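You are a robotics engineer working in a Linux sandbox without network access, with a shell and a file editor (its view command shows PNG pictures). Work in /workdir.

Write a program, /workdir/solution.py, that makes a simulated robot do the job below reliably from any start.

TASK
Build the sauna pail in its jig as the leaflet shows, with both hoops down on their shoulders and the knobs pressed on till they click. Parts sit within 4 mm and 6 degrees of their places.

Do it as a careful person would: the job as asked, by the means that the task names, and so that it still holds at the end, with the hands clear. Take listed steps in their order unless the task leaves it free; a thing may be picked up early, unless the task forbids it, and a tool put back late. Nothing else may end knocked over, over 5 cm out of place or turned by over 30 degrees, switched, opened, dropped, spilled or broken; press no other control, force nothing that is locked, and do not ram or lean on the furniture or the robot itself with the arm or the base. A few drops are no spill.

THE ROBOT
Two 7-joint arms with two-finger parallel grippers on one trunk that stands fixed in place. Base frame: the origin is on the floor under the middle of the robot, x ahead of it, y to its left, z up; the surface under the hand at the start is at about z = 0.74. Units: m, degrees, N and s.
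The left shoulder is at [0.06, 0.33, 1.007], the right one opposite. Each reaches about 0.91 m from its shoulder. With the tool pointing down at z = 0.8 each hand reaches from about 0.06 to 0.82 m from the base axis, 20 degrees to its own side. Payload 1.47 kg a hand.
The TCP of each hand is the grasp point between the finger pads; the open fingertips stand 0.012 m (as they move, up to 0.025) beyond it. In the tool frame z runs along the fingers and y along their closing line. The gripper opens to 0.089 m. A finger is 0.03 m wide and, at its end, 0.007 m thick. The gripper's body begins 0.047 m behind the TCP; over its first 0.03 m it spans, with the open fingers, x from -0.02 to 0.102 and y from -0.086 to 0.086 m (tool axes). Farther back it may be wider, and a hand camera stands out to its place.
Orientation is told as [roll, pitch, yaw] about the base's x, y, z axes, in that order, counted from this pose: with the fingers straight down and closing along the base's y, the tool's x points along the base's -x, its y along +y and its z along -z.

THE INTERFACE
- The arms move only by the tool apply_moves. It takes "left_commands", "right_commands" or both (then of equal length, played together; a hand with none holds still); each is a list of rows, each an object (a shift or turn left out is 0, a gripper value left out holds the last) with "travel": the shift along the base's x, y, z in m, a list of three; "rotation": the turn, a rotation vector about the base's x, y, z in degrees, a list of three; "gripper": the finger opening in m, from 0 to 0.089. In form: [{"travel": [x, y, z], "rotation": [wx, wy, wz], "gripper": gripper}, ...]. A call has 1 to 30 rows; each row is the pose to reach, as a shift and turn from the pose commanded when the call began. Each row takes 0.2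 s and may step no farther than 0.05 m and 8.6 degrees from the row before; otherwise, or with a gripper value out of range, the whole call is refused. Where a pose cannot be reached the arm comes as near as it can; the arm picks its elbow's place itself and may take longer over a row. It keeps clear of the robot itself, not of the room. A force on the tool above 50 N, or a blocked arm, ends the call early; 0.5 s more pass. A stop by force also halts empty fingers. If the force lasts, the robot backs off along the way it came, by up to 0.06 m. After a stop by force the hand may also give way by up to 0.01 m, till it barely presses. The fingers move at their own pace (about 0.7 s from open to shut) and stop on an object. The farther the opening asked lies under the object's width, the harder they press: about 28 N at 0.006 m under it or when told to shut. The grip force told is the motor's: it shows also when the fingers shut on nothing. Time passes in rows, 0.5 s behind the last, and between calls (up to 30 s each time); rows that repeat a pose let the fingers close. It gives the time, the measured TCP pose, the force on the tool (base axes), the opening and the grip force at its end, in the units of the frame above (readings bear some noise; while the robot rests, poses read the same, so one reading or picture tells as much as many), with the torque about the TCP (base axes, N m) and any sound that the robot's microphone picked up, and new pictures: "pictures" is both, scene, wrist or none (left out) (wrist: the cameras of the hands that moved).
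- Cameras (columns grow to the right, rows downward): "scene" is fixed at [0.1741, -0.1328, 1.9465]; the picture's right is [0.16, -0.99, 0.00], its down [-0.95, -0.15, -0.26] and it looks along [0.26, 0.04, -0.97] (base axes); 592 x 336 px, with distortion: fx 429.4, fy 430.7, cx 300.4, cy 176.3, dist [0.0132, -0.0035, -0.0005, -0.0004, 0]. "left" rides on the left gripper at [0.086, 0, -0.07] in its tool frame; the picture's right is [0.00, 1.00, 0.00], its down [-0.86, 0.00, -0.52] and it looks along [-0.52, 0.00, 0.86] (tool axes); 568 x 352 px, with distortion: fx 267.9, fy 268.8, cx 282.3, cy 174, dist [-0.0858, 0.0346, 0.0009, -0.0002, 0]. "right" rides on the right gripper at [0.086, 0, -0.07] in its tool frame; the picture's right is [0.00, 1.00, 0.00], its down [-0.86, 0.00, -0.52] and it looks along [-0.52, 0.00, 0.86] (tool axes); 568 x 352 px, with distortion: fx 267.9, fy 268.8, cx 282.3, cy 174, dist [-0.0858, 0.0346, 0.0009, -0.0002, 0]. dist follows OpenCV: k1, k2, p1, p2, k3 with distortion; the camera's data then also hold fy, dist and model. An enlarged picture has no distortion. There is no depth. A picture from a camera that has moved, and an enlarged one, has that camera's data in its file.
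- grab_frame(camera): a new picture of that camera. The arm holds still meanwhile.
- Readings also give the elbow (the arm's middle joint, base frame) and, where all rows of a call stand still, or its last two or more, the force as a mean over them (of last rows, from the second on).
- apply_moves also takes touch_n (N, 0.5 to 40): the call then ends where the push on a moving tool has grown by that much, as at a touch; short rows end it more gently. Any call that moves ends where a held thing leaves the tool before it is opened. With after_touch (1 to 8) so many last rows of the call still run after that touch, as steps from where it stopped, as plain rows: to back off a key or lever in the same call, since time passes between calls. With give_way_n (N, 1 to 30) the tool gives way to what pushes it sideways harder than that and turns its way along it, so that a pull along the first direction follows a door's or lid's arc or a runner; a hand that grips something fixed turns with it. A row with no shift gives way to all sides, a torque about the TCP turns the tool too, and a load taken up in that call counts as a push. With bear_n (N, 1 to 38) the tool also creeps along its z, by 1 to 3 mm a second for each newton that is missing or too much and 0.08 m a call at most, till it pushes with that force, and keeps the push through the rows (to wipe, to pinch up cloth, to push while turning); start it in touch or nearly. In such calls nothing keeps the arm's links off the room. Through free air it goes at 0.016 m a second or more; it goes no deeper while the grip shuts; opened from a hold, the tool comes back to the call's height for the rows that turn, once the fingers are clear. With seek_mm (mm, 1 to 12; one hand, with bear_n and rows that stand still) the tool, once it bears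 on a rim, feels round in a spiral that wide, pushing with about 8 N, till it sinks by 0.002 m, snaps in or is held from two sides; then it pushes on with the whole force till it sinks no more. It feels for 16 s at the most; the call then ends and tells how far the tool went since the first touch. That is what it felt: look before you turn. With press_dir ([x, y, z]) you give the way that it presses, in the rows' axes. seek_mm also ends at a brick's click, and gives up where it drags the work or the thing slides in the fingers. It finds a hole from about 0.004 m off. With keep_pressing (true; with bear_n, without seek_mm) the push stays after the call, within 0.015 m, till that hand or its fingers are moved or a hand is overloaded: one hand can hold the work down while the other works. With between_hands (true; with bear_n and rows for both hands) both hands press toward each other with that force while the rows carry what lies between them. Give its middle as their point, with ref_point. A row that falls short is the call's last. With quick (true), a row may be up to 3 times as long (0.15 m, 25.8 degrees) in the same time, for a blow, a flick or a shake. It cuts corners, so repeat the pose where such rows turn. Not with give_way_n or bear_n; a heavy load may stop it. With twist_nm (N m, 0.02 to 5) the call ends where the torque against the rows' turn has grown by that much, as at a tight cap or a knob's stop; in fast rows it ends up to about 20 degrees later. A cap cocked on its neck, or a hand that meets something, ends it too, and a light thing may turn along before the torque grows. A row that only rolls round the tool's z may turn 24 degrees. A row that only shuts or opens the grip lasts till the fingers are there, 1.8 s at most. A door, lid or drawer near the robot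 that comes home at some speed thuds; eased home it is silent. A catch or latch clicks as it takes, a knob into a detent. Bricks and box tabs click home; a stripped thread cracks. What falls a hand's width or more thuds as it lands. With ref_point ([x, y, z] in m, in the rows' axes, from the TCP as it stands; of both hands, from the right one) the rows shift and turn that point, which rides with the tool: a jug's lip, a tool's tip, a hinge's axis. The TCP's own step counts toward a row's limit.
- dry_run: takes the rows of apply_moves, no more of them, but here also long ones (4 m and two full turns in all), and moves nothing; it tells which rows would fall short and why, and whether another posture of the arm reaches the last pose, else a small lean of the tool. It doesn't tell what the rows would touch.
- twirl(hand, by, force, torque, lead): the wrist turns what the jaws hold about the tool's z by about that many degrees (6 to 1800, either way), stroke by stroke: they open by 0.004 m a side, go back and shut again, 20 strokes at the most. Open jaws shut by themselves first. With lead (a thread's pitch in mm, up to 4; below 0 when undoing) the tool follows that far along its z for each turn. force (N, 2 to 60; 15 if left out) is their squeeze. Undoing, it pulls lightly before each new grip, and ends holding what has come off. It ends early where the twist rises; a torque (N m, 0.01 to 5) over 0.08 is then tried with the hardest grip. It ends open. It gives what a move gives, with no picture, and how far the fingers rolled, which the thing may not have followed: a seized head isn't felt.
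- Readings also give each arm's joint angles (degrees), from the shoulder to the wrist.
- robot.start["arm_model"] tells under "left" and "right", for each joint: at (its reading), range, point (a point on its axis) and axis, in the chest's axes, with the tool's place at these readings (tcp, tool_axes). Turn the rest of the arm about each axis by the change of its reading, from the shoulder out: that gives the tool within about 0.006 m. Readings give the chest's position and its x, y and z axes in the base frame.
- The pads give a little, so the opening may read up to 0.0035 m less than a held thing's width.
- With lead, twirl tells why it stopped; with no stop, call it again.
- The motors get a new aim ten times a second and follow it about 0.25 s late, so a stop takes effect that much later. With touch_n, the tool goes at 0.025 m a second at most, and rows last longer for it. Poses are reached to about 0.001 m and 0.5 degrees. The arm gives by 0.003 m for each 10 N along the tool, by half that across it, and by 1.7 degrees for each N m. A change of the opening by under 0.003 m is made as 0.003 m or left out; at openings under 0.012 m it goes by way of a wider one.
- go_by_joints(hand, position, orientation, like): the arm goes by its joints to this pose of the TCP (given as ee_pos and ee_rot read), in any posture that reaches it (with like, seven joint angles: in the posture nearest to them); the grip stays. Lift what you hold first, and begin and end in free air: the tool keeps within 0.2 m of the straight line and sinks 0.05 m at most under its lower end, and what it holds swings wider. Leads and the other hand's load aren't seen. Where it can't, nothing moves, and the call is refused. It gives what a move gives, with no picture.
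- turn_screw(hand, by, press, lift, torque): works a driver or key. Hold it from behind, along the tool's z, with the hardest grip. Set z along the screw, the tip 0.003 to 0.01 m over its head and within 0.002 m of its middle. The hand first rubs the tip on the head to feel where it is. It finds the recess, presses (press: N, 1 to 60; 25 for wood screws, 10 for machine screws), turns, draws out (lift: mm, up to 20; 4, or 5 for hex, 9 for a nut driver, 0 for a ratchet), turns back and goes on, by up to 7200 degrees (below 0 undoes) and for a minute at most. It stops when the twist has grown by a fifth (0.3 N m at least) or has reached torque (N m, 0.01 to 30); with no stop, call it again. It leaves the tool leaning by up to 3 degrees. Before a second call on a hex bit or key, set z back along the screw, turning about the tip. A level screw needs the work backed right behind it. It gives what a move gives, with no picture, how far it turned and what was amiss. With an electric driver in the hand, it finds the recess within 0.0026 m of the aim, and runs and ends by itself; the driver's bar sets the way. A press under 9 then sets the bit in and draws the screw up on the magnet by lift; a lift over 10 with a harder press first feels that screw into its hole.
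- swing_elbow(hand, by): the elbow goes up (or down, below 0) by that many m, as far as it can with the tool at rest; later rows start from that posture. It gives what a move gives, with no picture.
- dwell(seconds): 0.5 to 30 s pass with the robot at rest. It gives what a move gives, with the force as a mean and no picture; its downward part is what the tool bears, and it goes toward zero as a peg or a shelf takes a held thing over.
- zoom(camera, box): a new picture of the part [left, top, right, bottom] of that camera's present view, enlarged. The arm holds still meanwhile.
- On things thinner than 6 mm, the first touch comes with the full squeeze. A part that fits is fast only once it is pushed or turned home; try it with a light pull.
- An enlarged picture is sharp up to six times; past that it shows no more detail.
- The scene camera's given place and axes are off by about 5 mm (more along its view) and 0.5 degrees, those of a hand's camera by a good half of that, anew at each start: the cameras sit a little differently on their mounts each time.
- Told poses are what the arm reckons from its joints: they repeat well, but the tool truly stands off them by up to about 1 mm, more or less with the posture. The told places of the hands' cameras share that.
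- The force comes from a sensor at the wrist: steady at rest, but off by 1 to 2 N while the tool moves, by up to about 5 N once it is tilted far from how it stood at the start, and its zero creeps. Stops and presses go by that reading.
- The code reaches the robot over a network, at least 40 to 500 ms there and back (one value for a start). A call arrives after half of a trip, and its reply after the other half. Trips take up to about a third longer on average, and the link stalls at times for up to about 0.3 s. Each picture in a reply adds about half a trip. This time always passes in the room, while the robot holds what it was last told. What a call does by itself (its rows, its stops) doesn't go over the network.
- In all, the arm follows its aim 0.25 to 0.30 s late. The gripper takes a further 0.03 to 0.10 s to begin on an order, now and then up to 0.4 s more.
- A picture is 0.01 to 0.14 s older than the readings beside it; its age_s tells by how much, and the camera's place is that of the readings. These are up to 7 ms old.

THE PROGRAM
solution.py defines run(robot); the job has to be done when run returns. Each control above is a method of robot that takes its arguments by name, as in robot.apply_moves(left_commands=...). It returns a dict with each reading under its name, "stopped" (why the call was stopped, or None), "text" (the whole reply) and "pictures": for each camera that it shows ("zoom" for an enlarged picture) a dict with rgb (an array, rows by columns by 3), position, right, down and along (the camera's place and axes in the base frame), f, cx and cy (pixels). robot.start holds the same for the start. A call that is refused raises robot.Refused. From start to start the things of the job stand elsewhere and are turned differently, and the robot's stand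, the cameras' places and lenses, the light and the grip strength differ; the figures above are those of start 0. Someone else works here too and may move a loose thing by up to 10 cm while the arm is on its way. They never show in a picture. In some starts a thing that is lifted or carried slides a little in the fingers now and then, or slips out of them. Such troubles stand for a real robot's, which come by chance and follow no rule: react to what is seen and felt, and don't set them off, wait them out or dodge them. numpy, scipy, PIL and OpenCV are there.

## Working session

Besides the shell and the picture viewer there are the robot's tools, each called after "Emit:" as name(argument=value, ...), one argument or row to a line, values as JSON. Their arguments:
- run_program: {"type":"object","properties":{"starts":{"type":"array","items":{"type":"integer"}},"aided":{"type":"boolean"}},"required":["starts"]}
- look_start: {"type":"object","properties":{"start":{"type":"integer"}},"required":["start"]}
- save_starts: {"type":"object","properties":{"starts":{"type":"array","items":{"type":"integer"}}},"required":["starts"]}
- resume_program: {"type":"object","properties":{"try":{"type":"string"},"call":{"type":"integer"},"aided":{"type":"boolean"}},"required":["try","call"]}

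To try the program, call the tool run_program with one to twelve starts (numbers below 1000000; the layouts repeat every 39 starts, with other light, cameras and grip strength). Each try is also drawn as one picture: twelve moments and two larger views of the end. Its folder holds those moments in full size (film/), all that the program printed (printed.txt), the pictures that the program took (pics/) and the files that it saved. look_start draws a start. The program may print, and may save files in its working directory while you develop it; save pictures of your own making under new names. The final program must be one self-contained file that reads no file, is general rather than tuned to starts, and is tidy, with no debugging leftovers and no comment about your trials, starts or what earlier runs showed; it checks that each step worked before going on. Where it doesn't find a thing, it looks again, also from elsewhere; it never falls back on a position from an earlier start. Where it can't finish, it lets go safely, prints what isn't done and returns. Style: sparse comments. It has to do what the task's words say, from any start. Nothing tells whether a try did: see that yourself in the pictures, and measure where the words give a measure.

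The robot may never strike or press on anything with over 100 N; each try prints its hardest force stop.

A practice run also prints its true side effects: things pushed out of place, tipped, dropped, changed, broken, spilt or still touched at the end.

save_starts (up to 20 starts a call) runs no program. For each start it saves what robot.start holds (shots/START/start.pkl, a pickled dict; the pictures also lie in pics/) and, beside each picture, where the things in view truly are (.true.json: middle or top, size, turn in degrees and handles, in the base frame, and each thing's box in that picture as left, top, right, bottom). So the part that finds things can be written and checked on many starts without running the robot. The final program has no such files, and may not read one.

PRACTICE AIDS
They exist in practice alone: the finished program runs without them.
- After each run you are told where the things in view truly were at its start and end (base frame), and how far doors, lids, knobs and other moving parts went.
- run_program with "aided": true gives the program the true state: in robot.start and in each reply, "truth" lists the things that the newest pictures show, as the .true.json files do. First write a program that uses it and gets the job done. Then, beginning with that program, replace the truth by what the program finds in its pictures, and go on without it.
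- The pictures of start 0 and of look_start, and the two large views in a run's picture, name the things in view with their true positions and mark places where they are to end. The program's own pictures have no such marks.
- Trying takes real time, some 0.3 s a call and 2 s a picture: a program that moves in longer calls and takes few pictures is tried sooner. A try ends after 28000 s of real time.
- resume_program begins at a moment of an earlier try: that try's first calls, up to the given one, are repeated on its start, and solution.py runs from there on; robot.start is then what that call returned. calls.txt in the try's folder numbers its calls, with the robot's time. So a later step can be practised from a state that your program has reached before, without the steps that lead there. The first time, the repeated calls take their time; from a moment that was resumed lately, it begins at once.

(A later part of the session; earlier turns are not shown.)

View /workdir/v/a.png

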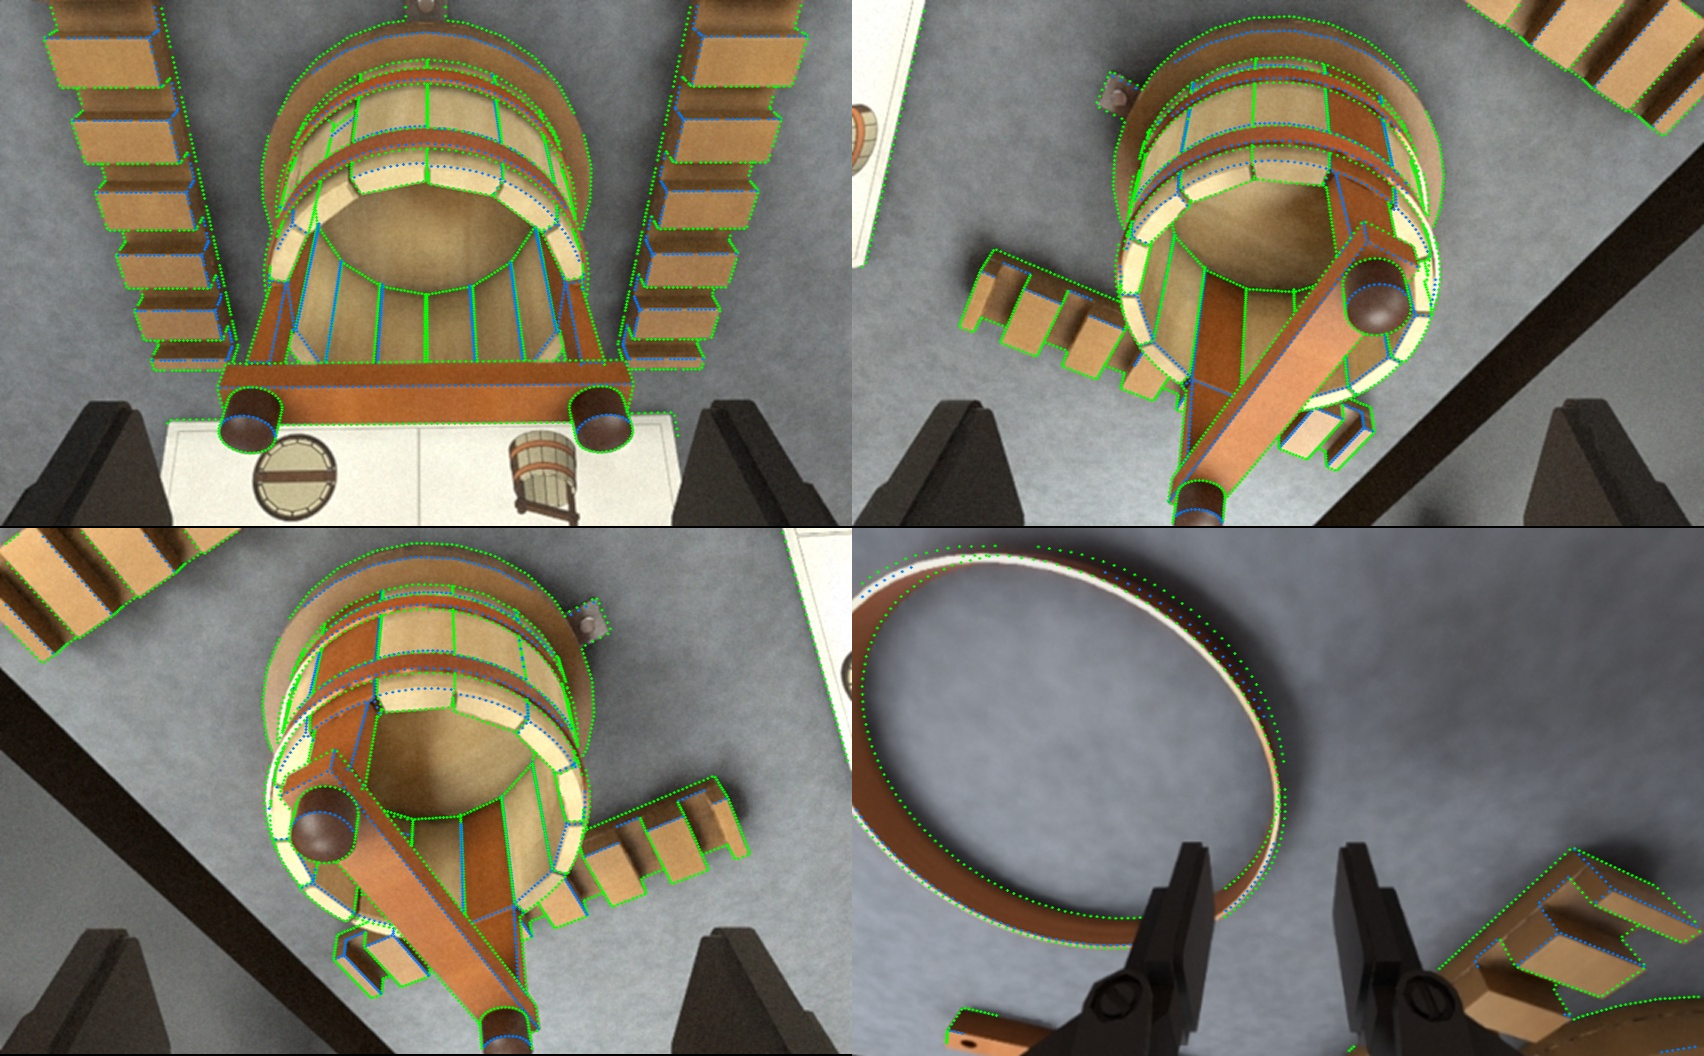

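```bash
cd /workdir && wc -l src/*.py dev.py && cat src/a_base.py src/b_solid.py src/c_parts.py && head -c 600 src/c_tints.py
```

```text
   154 src/a_base.py
    97 src/b_solid.py
    77 src/c_parts.py
    50 src/c_tints.py
   251 src/d_view.py
   423 src/e_scene.py
   109 src/f_rig.py
   298 src/g_plan.py
   137 src/h_look.py
   207 src/i_hand.py
   278 src/j_job.py
    56 dev.py
  2137 total
"""Builds the stave pail in its jig: staves, two hoops, handle bar and knobs, in the leaflet's order."""
import contextlib
import functools
import itertools

import cv2
import numpy as np
from scipy import ndimage
from scipy.spatial import ConvexHull, cKDTree
from scipy.spatial.transform import Rotation

HANDS = ('left', 'right')
UP = np.array([0.0, 0.0, 1.0])
MM = 1e-3
TABLE = 0.74


class Mishap(Exception):
    """A step went wrong; the table needs a new look."""


# ---------------------------------------------------------------- poses

def unit(v):
    v = np.asarray(v, float)
    return v / np.maximum(np.linalg.norm(v, axis=-1, keepdims=True), 1e-12)


def turn(vector):
    """Rotation matrix of a rotation vector in degrees."""
    return cv2.Rodrigues(np.radians(np.asarray(vector, float)))[0]


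def rx(a):
    return turn([a, 0, 0])


def ry(a):
    return turn([0, a, 0])


def rz(a):
    return turn([0, 0, a])


def rotvec(R):
    return Rotation.from_matrix(R).as_rotvec(degrees=True)


def pose(p=(0, 0, 0), R=None):
    T = np.eye(4)
    T[:3, 3] = p
    if R is not None:
        T[:3, :3] = R
    return T


def inv(T):
    return pose(-T[:3, :3].T @ T[:3, 3], T[:3, :3].T)


def put(T, points):
    return np.asarray(points) @ T[:3, :3].T + T[:3, 3]


def shifted(T, d):
    return pose(T[:3, 3] + d, T[:3, :3])


def gap(A, B):
    """Distance and angle between two poses."""
    return np.linalg.norm(A[:3, 3] - B[:3, 3]), np.linalg.norm(rotvec(A[:3, :3] @ B[:3, :3].T))


def blend(A, B, s):
    w = rotvec(B[:3, :3] @ A[:3, :3].T)
    return pose(A[:3, 3] + s * (B[:3, 3] - A[:3, 3]), turn(s * w) @ A[:3, :3])


def heading(v):
    return np.degrees(np.arctan2(v[1], v[0]))


def wrap(a, period=360.0):
    return (a + period / 2) % period - period / 2


DOWN = np.diag([-1.0, 1.0, -1.0])
MOUNT = pose([0.086, 0, -0.07], ry(-31.2) @ rz(90))


# ---------------------------------------------------------------- arm model

class Arm:
    """Forward and inverse kinematics, for many postures at once."""

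    def __init__(self, start, hand):
        m = start['arm_model'][hand]
        chest = pose(start['chest position'], np.array(start['chest axes']).T)
        self.at = np.array(m['at'])
        self.range = np.array(m['range'])
        self.point = put(chest, m['point'])
        self.axis = unit(np.array(m['axis']) @ chest[:3, :3].T)
        self.tool = chest @ pose(m['tcp'], Rotation.from_matrix(np.array(m['tool_axes']).T).as_matrix())
        self.cross = np.array([np.cross(np.eye(3), a) for a in self.axis])
        self.sign = np.sign(self.axis[0, 2])

    def forward(self, q):
        q = np.radians(np.atleast_2d(q) - self.at)
        n = len(q)
        R, t = np.tile(np.eye(3), (n, 1, 1)), np.zeros((n, 3))
        points, axes = np.empty((n, 7, 3)), np.empty((n, 7, 3))
        for j, K in enumerate(self.cross):
            points[:, j], axes[:, j] = R @ self.point[j] + t, R @ self.axis[j]
            R = R @ (np.eye(3) + np.sin(q[:, j, None, None]) * K + (1 - np.cos(q[:, j, None, None])) * (K @ K))
            t = points[:, j] - R @ self.point[j]
        T = np.tile(np.eye(4), (n, 1, 1))
        T[:, :3, :3], T[:, :3, 3] = R @ self.tool[:3, :3], R @ self.tool[:3, 3] + t
        return T, points, axes

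    def inverse(self, goals, q, steps=25, stiff=0.0):
        """Postures near q for these tool poses, and which were reached. The third joint moves only by `stiff`."""
        goals = np.reshape(goals, (-1, 4, 4))
        q = np.array(np.broadcast_to(q, (len(goals), 7)), float)
        weight = np.array([1, 1, stiff, 1, 1, 1, 1.0])
        for _ in range(steps):
            T, points, axes = self.forward(q)
            w = Rotation.from_matrix(goals[:, :3, :3] @ T[:, :3, :3].transpose(0, 2, 1)).as_rotvec()
            error = np.c_[goals[:, :3, 3] - T[:, :3, 3], 0.3 * w]
            miss = np.linalg.norm(error, axis=1)
            if miss.max() < 1e-4:
                break
            J = np.concatenate([np.cross(axes, T[:, None, :3, 3] - points), 0.3 * axes], 2) * weight[:, None]
            dq = (J @ np.linalg.solve(J.transpose(0, 2, 1) @ J + 1e-4 * np.eye(6), error[..., None]))[..., 0] * weight
            q += np.degrees(dq * np.minimum(1, 0.5 / (np.abs(dq).max(1, keepdims=True) + 1e-9)))
            q[:, [1, 3]] = np.clip(q[:, [1, 3]], self.range[[1, 3], 0], self.range[[1, 3], 1])
        return q, miss < 1e-3

    def slack(self, q):
        return np.minimum(q - self.range[:, 0], self.range[:, 1] - q).min(-1)

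    def postures(self, goals, swivel=0.0):
        """Elbow-up postures with the third joint at `swivel`."""
        goals = np.reshape(goals, (-1, 4, 4))
        wrist = goals[:, :3, 3] - 0.25 * goals[:, :3, 2] - self.point[0]
        q = np.tile([0, 0, 0, 100, 0, 80, 0.0], (len(goals), 1))
        q[:, 2] = swivel
        q[:, 0] = self.sign * np.degrees(np.arctan2(wrist[:, 1], wrist[:, 0])) - q[:, 2]
        T, _, axes = self.forward(q)
        w = Rotation.from_matrix(goals[:, :3, :3] @ T[:, :3, :3].transpose(0, 2, 1)).as_rotvec(degrees=True)
        q[:, 6] = (w * axes[:, 6]).sum(1)
        q, ok = self.inverse(goals, q)
        q[:, [0, 4, 6]] = wrap(q[:, [0, 4, 6]])
        return q, ok & (self.slack(q) > 4)


# ---------------------------------------------------------------- solids

FELT, PALE, BROWN, RED, DARK, PAPER = range(6)


class Solid:
    """Convex pieces, each spanned by a lower and an upper ring of corners (mm, counter-clockwise)."""

    def __init__(self, pieces, colour, spacing=4.0):
        self.colour = colour
        self.pieces = [np.array(p, float) * MM for p in pieces]
        self.corners = np.concatenate([p.reshape(-1, 3) for p in self.pieces])
        self.middle = (self.corners.min(0) + self.corners.max(0)) / 2
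        self.radius = np.linalg.norm(self.corners - self.middle, axis=1).max()
        self.planes = np.tile([0, 0, 0, -1.0], (len(pieces), max(p.shape[1] for p in self.pieces) + 2, 1))
        edges, skin = [], []
        for planes, (low, high) in zip(self.planes, self.pieces):
            low2, high2 = np.roll(low, -1, 0), np.roll(high, -1, 0)
            side = unit(np.cross(high2 - low, high - low2))
            cap = unit(np.cross(low - low.mean(0), low2 - low.mean(0)).sum(0))
            normals = np.r_[side, [cap, -cap]]
            planes[:len(normals)] = np.c_[normals, -(np.r_[low, high] @ normals.T).max(0)]
            for i in range(len(low)):
                edges += [(low[i], high[i], side[i], side[i - 1]), (low[i], low2[i], side[i], -cap),
                          (high[i], high2[i], side[i], cap)]
            layers = int(np.linalg.norm(high - low, axis=1).max() / (spacing * MM)) + 2
            for s in np.linspace(0, 1, layers):
                ring = low + s * (high - low)
                skin += [spread(a, b, spacing * MM) for a, b in zip(ring, np.roll(ring, -1, 0))]
                if s in (0, 1):
                    skin += [spread(a, ring.mean(0), spacing * MM) for a in np.concatenate(skin[-len(ring):])]
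        skin = np.concatenate(skin)
        self.skin = skin[np.unique(np.round(skin / (0.7 * spacing * MM)), axis=0, return_index=True)[1]]
        self.skin = np.r_[self.corners, self.skin]
        rows = []
        for a, b, n1, n2 in edges:
            rows += [(p, unit(b - a), n1, n2) for p in spread(a, b, 0.6 * spacing * MM)]
        p, t, n1, n2 = np.array(rows).transpose(1, 0, 2)
        free = (self.distance(p + 0.3 * MM * (n1 - n2)) > 0) & (self.distance(p + 0.3 * MM * (n2 - n1)) > 0)
        self.edge, self.tangent, self.n1, self.n2 = p[free], t[free], n1[free], n2[free]
        self.sharp = (self.n1 * self.n2).sum(1) < 0.7

    def core(self):
        """Points spread through the inside."""
        points = np.random.default_rng(0).uniform(self.corners.min(0), self.corners.max(0), (8000, 3))
        return points[self.distance(points) < -0.6 * MM][:180]

    def distance(self, points):
        """Signed distance, somewhat short near corners."""
        return (self.planes[..., :3] @ points.T + self.planes[..., 3:]).max(1).min(0)

    def hides(self, eye, points):
        """Which points lie behind this solid, as seen from the eye."""
        normals = self.planes[..., :3].transpose(1, 0, 2)
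        rate = normals @ (points - eye).T + 1e-15
        cut = -(normals @ eye + self.planes[..., 3].T)[..., None] / rate
        enter, leave = np.where(rate < 0, cut, 0).max(0), np.where(rate > 0, cut, 1).min(0)
        return (enter < np.minimum(leave, 1)).any(0)


def spread(a, b, step):
    n = max(1, int(round(np.linalg.norm(b - a) / step)))
    return a + (np.arange(n)[:, None] + 0.5) / n * (b - a)


def oblong(x0, x1, y0, y1, z):
    return [(x0, y0, z), (x1, y0, z), (x1, y1, z), (x0, y1, z)]


def box(x0, x1, y0, y1, z0, z1):
    return [oblong(x0, x1, y0, y1, z0), oblong(x0, x1, y0, y1, z1)]


def circle(r, z, n=20, x=0.0):
    a = np.arange(n) * 2 * np.pi / n
    return np.c_[x + r * np.cos(a), r * np.sin(a), np.full(n, z)]


def tube(inner, outer, z0, z1, n):
    rings = [(circle(inner, z, n), circle(outer, z, n)) for z in (z0, z1)]
    return [[[a[i - 1], b[i - 1], b[i], a[i]] for a, b in rings] for i in range(n)]


class Thing:
    def __init__(self, kind, T, solid=None):
        self.kind, self.T, self.solid = kind, T, solid or SOLIDS[kind]
        self.quality = self.cover = 0.0

    @property
    def middle(self):
        return put(self.T, self.solid.middle)

    def skin(self):
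        return put(self.T, self.solid.skin)


# ---------------------------------------------------------------- the kit, in mm

APOTHEM = 68.7      # pail's axis to a stave's inner face, at its foot
PITCH = 360 / 14
LEAN = 1.6          # degrees by which the inner face leans inward
GROOVE_FLOOR = 10.0
RACK_FLOOR = 10.0
SHORT_HEIGHT, NECK_TOP, TALL_HEIGHT = 125.0, 175.0, 199.0
PEG_X = 0.7
SHOULDER = {'wide': 30.0, 'narrow': 95.0}
HOOP_RADIUS = {'wide': 84.85, 'narrow': 79.35}
HOOP_HEIGHT, BAR_HEIGHT, KNOB_HEIGHT = 17.0, 14.0, 18.0
RACK_SLOTS = 46.33 * np.arange(-3, 4)


def stave_pieces():
    """The origin is the middle of the inner face's lower edge; x points out of the pail."""
    def ring(z, thickness, chamfer=0.0):
        inner = APOTHEM - z * np.tan(np.radians(LEAN)) + chamfer
        outer, half = APOTHEM + thickness - chamfer, np.pi / 14
        y = inner * np.tan(half) - 0.2 - chamfer
        arc = np.linspace(-1, 1, 5) * (half - (0.2 + chamfer) / outer)
        return [(inner - APOTHEM, y, z), (inner - APOTHEM, -y, z)] + \
               [(outer * np.cos(a) - APOTHEM, outer * np.sin(a), z) for a in arc]
    return [[ring(0.4, 17.1), ring(30, 16.2)], [ring(30, 13.65), ring(48.5, 13.65)],
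            [ring(48.5, 13.65), ring(95, 10.95)], [ring(95, 8.45), ring(113.5, 8.45)],
            [ring(113.5, 8.45), ring(124.6, 6.8, 0.2)]]


def rack_pieces():
    x = np.r_[RACK_SLOTS[0] - 19.8, np.c_[RACK_SLOTS - 9.6, RACK_SLOTS + 9.6].ravel(), RACK_SLOTS[-1] + 19.8]
    return [box(x[0], x[-1], -28, 28, 0, RACK_FLOOR)] + [box(a, b, -28, 28, RACK_FLOOR, 26.6) for a, b in x.reshape(-1, 2)]


SOLIDS = {
    'short': Solid(stave_pieces(), PALE),
    'tall': Solid(stave_pieces() + [[oblong(-2.4, 4.8, -13.6, 13.6, 124.6), oblong(-4.2, 5.6, -11, 11, NECK_TOP)],
                                    [circle(4, NECK_TOP, 12, PEG_X), circle(3.9, TALL_HEIGHT - 0.4, 12, PEG_X)]], RED),
    'wide': Solid(tube(83.75, 86.0, 0, HOOP_HEIGHT, 40), RED, 5),
    'narrow': Solid(tube(78.25, 80.5, 0, HOOP_HEIGHT, 40), RED, 5),
    'bar': Solid([box(-83, 83, -11, 11, 0, BAR_HEIGHT)], RED),
    'knob': Solid([[circle(11, 0), circle(11, 15)], [circle(11, 15), circle(5, KNOB_HEIGHT)]], DARK, 2.5),
    'base': Solid([[circle(70, 20, 14), circle(70, 31.6, 14)]], PALE),
    'rim': Solid(tube(86.6, 100.8, 0, 27.7, 28), BROWN, 5),
    'floor': Solid([[circle(87, 0, 28), circle(87, GROOVE_FLOOR, 28)], box(-120, 120, -11, 11, 0, 5)], BROWN, 8),
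    'rack': Solid(rack_pieces(), BROWN, 5),
    'leaflet': Solid([[oblong(0, 4, -214, 214, 0), oblong(150, 154, -214, 214, 265)]], PAPER, 9),
}
SOLIDS['neck'] = Solid([piece / MM for piece in SOLIDS['tall'].pieces[5:]], RED, 2)
JIG = ('base', 'rim', 'floor')
NAMES = {'short': 'short stave', 'tall': 'tall stave', 'wide': 'wide hoop', 'narrow': 'narrow hoop',
         'bar': 'handle bar', 'knob': 'knob'}


def fingertip(opening):
    """How far the fingertips stand beyond the TCP; they swing on links of 55 mm."""
    return np.sqrt(0.055 ** 2 - (opening / 2 - 0.009) ** 2) - 0.030


@functools.cache
def gripper_solid(width):
    half, tip = width / 2, fingertip(width * MM) / MM
    swing = np.arcsin((half - 9) / 55) + np.radians(30)
    y, z = 35 + 59 * np.sin(swing), -100 + 59 * np.cos(swing)
    knuckle = [(half, tip - 48), (10, -100), (45, -100), (y + 3, z - 3), (y, z + 3), (half + 18, tip - 46)]
    finger = [box(-15.5, 15.5, half, half + 7, tip - 48, tip), box(-10, 10, half, half + 13, tip - 50, tip - 10),
              [[(x, y, z) for y, z in knuckle] for x in (-17, 17)]]
    body = [[oblong(-38, 38, -50, 50, -150), oblong(-21, 21, -53, 53, -47)], box(-58, -30, -15, 15, -122, -85),
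            box(68, 110, -14, 14, -104, -66), [oblong(25, 45, -6, 6, -135), oblong(75, 95, -6, 6, -90)],
            [circle(48, -290, 8), circle(48, -150, 8)]]
    return Solid(finger + [np.array(piece) * [-1, -1, 1] for piece in finger] + body, DARK, 25)


def gripper(opening):
    return gripper_solid(2 * round(opening / (2 * MM)))


# ---------------------------------------------------------------- colours

# Log red/green, blue/green and green, less the felt's: class, share, mean, spread, correlations.
TINTS = (
    (FELT, 0.04, (0.020, -0.009, -0.37), (0.022, 0.017, 0.23), (-0.18, -0.55, 0.25)),
    (FELT, 1.46, (0.000, -0.002, 0.03), (0.017, 0.015, 0.27), (-0.08, -0.46, 0.04)),
    (PALE, 0.02, (0.153, -0.227, -0.65), (0.035, 0.066, 0.41), (-0.48, -0.15, -0.55)),
    (PALE, 0.52, (0.185, -0.335, -0.04), (0.033, 0.039, 0.23), (-0.66, -0.42, 0.13)),
    (PALE, 0.46, (0.123, -0.272, 0.44), (0.034, 0.035, 0.16), (-0.67, 
```

```bash
cd /workdir && cat src/d_view.py
```

```text
# ---------------------------------------------------------------- pictures

class Camera:
    """What is learnt about a camera: how it truly sits against its told place, and where that is on the tool."""

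    def __init__(self, name):
        self.name, self.offset, self.mounts, self.swatches = name, np.eye(4), [], []
        self.f = self.c = self.dist = self.size = None

    @property
    def mount(self):
        mean = np.mean(self.mounts[:40], 0)
        return pose(mean[:3, 3], Rotation.from_matrix(mean[:3, :3]).as_matrix())

    @property
    def felt(self):
        """The tint of the table's felt, the bluest thing on it."""
        swatches = np.concatenate(self.swatches)
        blue = swatches[:, 1] - swatches[:, 0]
        return np.median(swatches[blue > np.percentile(blue, 62)], 0)

    def raw_pixels(self, tool, points):
        p = put(inv(tool @ self.mount @ self.offset), points)
        xy = np.clip(p[:, :2] / np.maximum(p[:, 2:], 0.02), -1.3, 1.3)
        r2 = (xy * xy).sum(1, keepdims=True)
        return xy * (1 + self.dist[0] * r2 + self.dist[1] * r2 * r2) * self.f + self.c


class View:
    """A picture without distortion, with its camera's pose."""

    def __init__(self, picture, camera, tool, opening):
        self.camera = camera
        self.f = np.array([picture['f'], picture.get('fy', picture['f'])])
        self.c = np.array([picture['cx'], picture['cy']])
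        self.rgb = np.ascontiguousarray(picture['rgb'])
        self.size = np.array(self.rgb.shape[1::-1])
        if 'dist' in picture:
            camera.f, camera.c, camera.dist, camera.size = self.f, self.c, np.array(picture['dist'], float), self.size
            K = np.array([[self.f[0], 0, self.c[0]], [0, self.f[1], self.c[1]], [0, 0, 1]])
            self.rgb = cv2.undistort(self.rgb, K, camera.dist)
        axes = np.array([picture['right'], picture['down'], picture['along']], float).T
        self.told = pose(picture['position'], Rotation.from_matrix(axes).as_matrix())
        camera.mounts.append(inv(tool) @ self.told)
        self.tone = np.sqrt(cv2.GaussianBlur(self.rgb.astype(np.float32), (0, 0), 0.7) + 12)
        self.blind = np.zeros(self.rgb.shape[:2], np.uint8)
        for piece in gripper(opening).pieces[:6]:
            uv = self.project(put(self.tool, piece.reshape(-1, 3)), self.told)
            cv2.fillConvexPoly(self.blind, cv2.convexHull(np.clip(uv, -9999, 9999).astype(np.int32)), 1)
        self.blind = cv2.dilate(self.blind, np.ones((3, 3)), iterations=int(self.f[0] / 130)) > 0
        if 'dist' in picture and len(camera.swatches) < 10:
            v, u, _, seen = self.pixels(grid((0.3, 0.75), (-0.55, 0.55), TABLE, 0.01).reshape(-1, 3))
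            camera.swatches.append(tints(self.rgb[v[seen], u[seen]]))
        self.patches, self.staged = {}, []
        self.label = self.depth = self.gains = None

    def odds(self):
        return colour_odds(cv2.GaussianBlur(self.rgb.astype(np.float32), (0, 0), 0.6), self.camera.felt)

    @property
    def T(self):
        return self.told @ self.camera.offset

    @property
    def tool(self):
        return self.told @ inv(self.camera.mount)

    def local(self, points):
        return put(inv(self.T), points)

    def project(self, points, T=None):
        p = put(inv(self.T if T is None else T), points)
        return p[..., :2] / np.maximum(p[..., 2:], 1e-3) * self.f + self.c

    def inside(self, uv, border=2):
        return ((uv >= border) & (uv <= self.size - 1 - border)).all(-1)

    def pixels(self, points):
        """Row, column and depth of the points, and which of them are in sight."""
        p = self.local(points)
        uv = p[:, :2] / np.maximum(p[:, 2:], 1e-3) * self.f + self.c
        u, v = np.clip(np.rint(uv), 0, self.size - 1).astype(int).T
        return v, u, p[:, 2], self.inside(uv) & ~self.blind[v, u]

    def rays(self, low, high):
        """The rays, at depth one, through a window of pixels."""
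        x, y = (((np.arange(low[i], high[i]) - self.c[i]) / self.f[i]).astype(np.float32) for i in (0, 1))
        return x[None, :], y[:, None]

    def patch(self, thing):
        """The window that a thing covers, and its depth there."""
        key = thing.kind, thing.T.tobytes(), self.camera.offset.tobytes()
        if key not in self.patches:
            T = inv(self.T) @ thing.T
            windows = []
            for piece, planes in zip(thing.solid.pieces, thing.solid.planes):
                p = put(T, piece.reshape(-1, 3))
                uv = p[:, :2] / np.maximum(p[:, 2:], 0.01) * self.f + self.c
                low, high = np.maximum(uv.min(0), 0).astype(int), np.minimum(uv.max(0) + 2, self.size).astype(int)
                if (high > low).all():
                    windows.append((low, high, (planes @ inv(T)).astype(np.float32)))
            first = np.min([w[0] for w in windows] or [(0, 0)], 0)
            last = np.max([w[1] for w in windows] or [(0, 0)], 0)
            depth = np.full((last - first)[::-1], np.inf, np.float32)
            for low, high, planes in windows:
                x, y = self.rays(low, high)
                a, b, c, d = planes.T[:, :, None, None]
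                rate = a * x + b * y + c
                cut = -d / np.where(rate == 0, np.float32(1e-12), rate)
                enter, leave = np.where(rate < 0, cut, 0).max(0), np.where(rate >= 0, cut, np.inf).min(0)
                part = depth[window(low - first, high - first)]
                np.minimum(part, np.where(enter < leave, enter, np.inf), out=part)
            if len(self.patches) > 80:
                self.patches.clear()
            self.patches[key] = window(first, last), depth
        return self.patches[key]

    def stage(self, things):
        """Works out which of these things each pixel should show, and at what depth."""
        self.staged = list(things)
        self.label = np.full(self.blind.shape, -1, np.int8)
        self.depth = np.full(self.blind.shape, np.inf, np.float32)
        for index, thing in enumerate(self.staged):
            where, depth = self.patch(thing)
            self.label[where][depth < self.depth[where]] = index
            np.minimum(self.depth[where], depth, out=self.depth[where])
        return self

    def gain(self, thing):
        """The evidence for a thing that isn't staged, summed over the area that it would show; and that area."""
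        where, depth = self.patch(thing)
        seen = (depth < self.depth[where]) & ~self.blind[where]
        alike = np.array([other.solid.colour == thing.solid.colour for other in self.staged] + [False])
        gains, behind = self.gains[thing.solid.colour][where][seen], alike[self.label[where][seen]]
        area = (depth[seen] / self.f[0]) ** 2
        return np.where(behind, np.minimum(gains, 0), gains) @ area, area[~behind].sum()

    def shows(self, thing, points, slack=3 * MM):
        """Which of a thing's points no other staged thing hides."""
        v, u, depth, seen = self.pixels(points)
        own = self.staged.index(thing) if thing in self.staged else -2
        return seen & ((self.label[v, u] == own) | (self.depth[v, u] > depth - slack))


def grid(xs, ys, z, step):
    x, y = np.meshgrid(np.arange(*xs, step), np.arange(*ys, step), indexing='ij')
    return np.stack([x, y, np.full_like(x, z)], -1)


def window(low, high):
    return slice(low[1], high[1]), slice(low[0], high[0])


def sample(image, uv):
    uv = uv.astype(np.float32)
    return cv2.remap(image, uv[..., 0], uv[..., 1], cv2.INTER_LINEAR, borderMode=cv2.BORDER_REPLICATE)


def thinned(index, most):
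    return index[np.linspace(0, len(index) - 1, min(len(index), most)).astype(int)]


def visible_edges(thing, view, most=120):
    """Indices of the edge points in sight, and which of them lie on the outline."""
    solid = thing.solid
    eye = put(inv(thing.T), view.T[:3, 3])
    sight = unit(eye - solid.edge)
    a, b = (solid.n1 * sight).sum(1), (solid.n2 * sight).sum(1)
    outline = a * b <= 0
    index = np.flatnonzero(outline | (solid.sharp & (a > 0.15) & (b > 0.15)))
    index = thinned(index[view.shows(thing, put(thing.T, solid.edge[index]))], 2 * most)
    lifted = solid.edge[index] + 0.4 * MM * unit(solid.n1[index] + solid.n2[index])
    index = thinned(index[~solid.hides(eye, lifted)], most)
    return index, outline[index]


def match_edges(thing, view, index, outline, reach):
    """For each edge point the likeliest edge in the picture within reach (m): its pixel, normal and merit."""
    solid, R = thing.solid, thing.T[:3, :3]
    points = put(thing.T, solid.edge[index])
    uv = view.project(points)
    along = unit(view.project(points + MM * solid.tangent[index] @ R.T) - uv)
    normal = along[:, ::-1] * [1, -1]
    out = view.project(points + MM * (solid.n1[index] + solid.n2[index]) @ R.T) - uv
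    normal *= np.where((normal * out).sum(1) < 0, -1, 1)[:, None]
    span = float(np.clip(reach * view.f[0] / np.median(view.local(points)[:, 2]), 1.6, 30))
    steps = np.arange(-np.ceil(span) - 3, np.ceil(span) + 3.1, 0.5)
    line = uv[:, None] + steps[:, None] * normal[:, None]
    tone = sum(sample(view.tone, line + s * along[:, None]) for s in (-1.2, 0, 1.2)) / 3
    slope = np.linalg.norm(tone[:, 2:] - tone[:, :-2], axis=2)
    before, here, after = slope[:, :-2], slope[:, 1:-1], slope[:, 2:]
    steps, line = steps[2:-2], line[:, 2:-2]
    merit = here ** 2 / (here ** 2 + 0.45 ** 2) * ((here >= before) & (here > after)) * view.inside(line)
    within, beyond = (sample(view.odds[solid.colour], line + s * normal[:, None]) / 255 for s in (-1.8, 2.5))
    merit *= (0.15 + 0.85 * within) * np.where(outline[:, None], 1 - 0.45 * beyond, 0.3 + 0.4 * beyond)
    best = (merit * np.exp(-0.5 * (steps / (0.7 * span)) ** 2) * (np.abs(steps) <= span + 0.5)).argmax(1)
    pick = np.arange(len(index)), best
    bend = np.minimum(before[pick] - 2 * here[pick] + after[pick], -1e-6)
    offset = steps[best] + np.clip(0.25 * (before[pick] - after[pick]) / bend, -0.25, 0.25)
    return uv + offset[:, None] * normal, normal, merit[pick] * (best > 0)


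def nudge(x):
    return pose(x[:3], turn(np.degrees(x[3:])))


def refine(things, views, leeway, reaches=(4, 2, 1), frame=None, cameras=(), most=120):
    """Moves the things as one until their edges meet the pictures', and tells how well they do.

    The leeway is how far they may well be off along (mm) and about (degrees) the frame's axes.
    The cameras named have their offsets fitted too.
    """
    frame = pose(things[0].middle) if frame is None else frame
    starts, offsets = [inv(frame) @ thing.T for thing in things], [camera.offset for camera in cameras]
    leeway = np.r_[leeway, np.tile([4, 4, 4, 0.5, 0.5, 0.5], len(cameras))]
    stiffness = (np.maximum(leeway, 1e-3) * np.tile([MM] * 3 + [np.pi / 180] * 3, 1 + len(cameras))) ** -2.0
    x, quality = np.zeros(len(leeway)), 0.0
    for reach in reaches:
        matches = []
        for view, thing in itertools.product(views, things):
            index, outline = visible_edges(thing, view, most)
            if len(index) >= 6:
                matches.append((view, thing, index, *match_edges(thing, view, index, outline, reach * MM)))
        for _ in range(3 * bool(matches)):
            H, g, fits = np.diag(stiffness), -stiffness * x, []
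            for view, thing, index, uv, normal, merit in matches:
                points = put(thing.T, thing.solid.edge[index])
                p = view.local(points)
                scale = view.f[0] / p[:, 2]
                miss = ((p[:, :2] / p[:, 2:] * view.f + view.c - uv) * normal).sum(1) / scale
                slope = np.c_[normal, -(normal * p[:, :2]).sum(1) / p[:, 2]]
                lever = (points - frame[:3, 3]) @ frame[:3, :3] - x[:3]
                push = slope @ view.T[:3, :3].T @ frame[:3, :3]
                J = np.zeros((len(p), len(x)))
                J[:, :6] = np.c_[push, np.cross(lever, push)]
                if view.camera in cameras:
                    k = 6 + 6 * cameras.index(view.camera)
                    J[:, k:k + 6] = -np.c_[slope, np.cross(p, slope)]
                noise = np.hypot(0.4 / scale, 0.25 * MM)
                weight = merit / (1 + (miss / np.maximum(noise, 0.35 * reach * MM)) ** 2) / noise ** 2 * 0.3
                H, g = H + (J.T * weight) @ J, g - J.T @ (weight * miss)
                fits.append(merit * np.exp(-0.5 * (miss / (1.5 * noise)) ** 2))
            x, quality = x + np.linalg.solve(H, g), np.concatenate(fits).mean()
            for thing, start in zip(things, starts):
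                thing.T = frame @ nudge(x[:6]) @ start
            for k, (camera, offset) in enumerate(zip(cameras, offsets)):
                camera.offset = offset @ nudge(x[6 + 6 * k:12 + 6 * k])
    return quality
```

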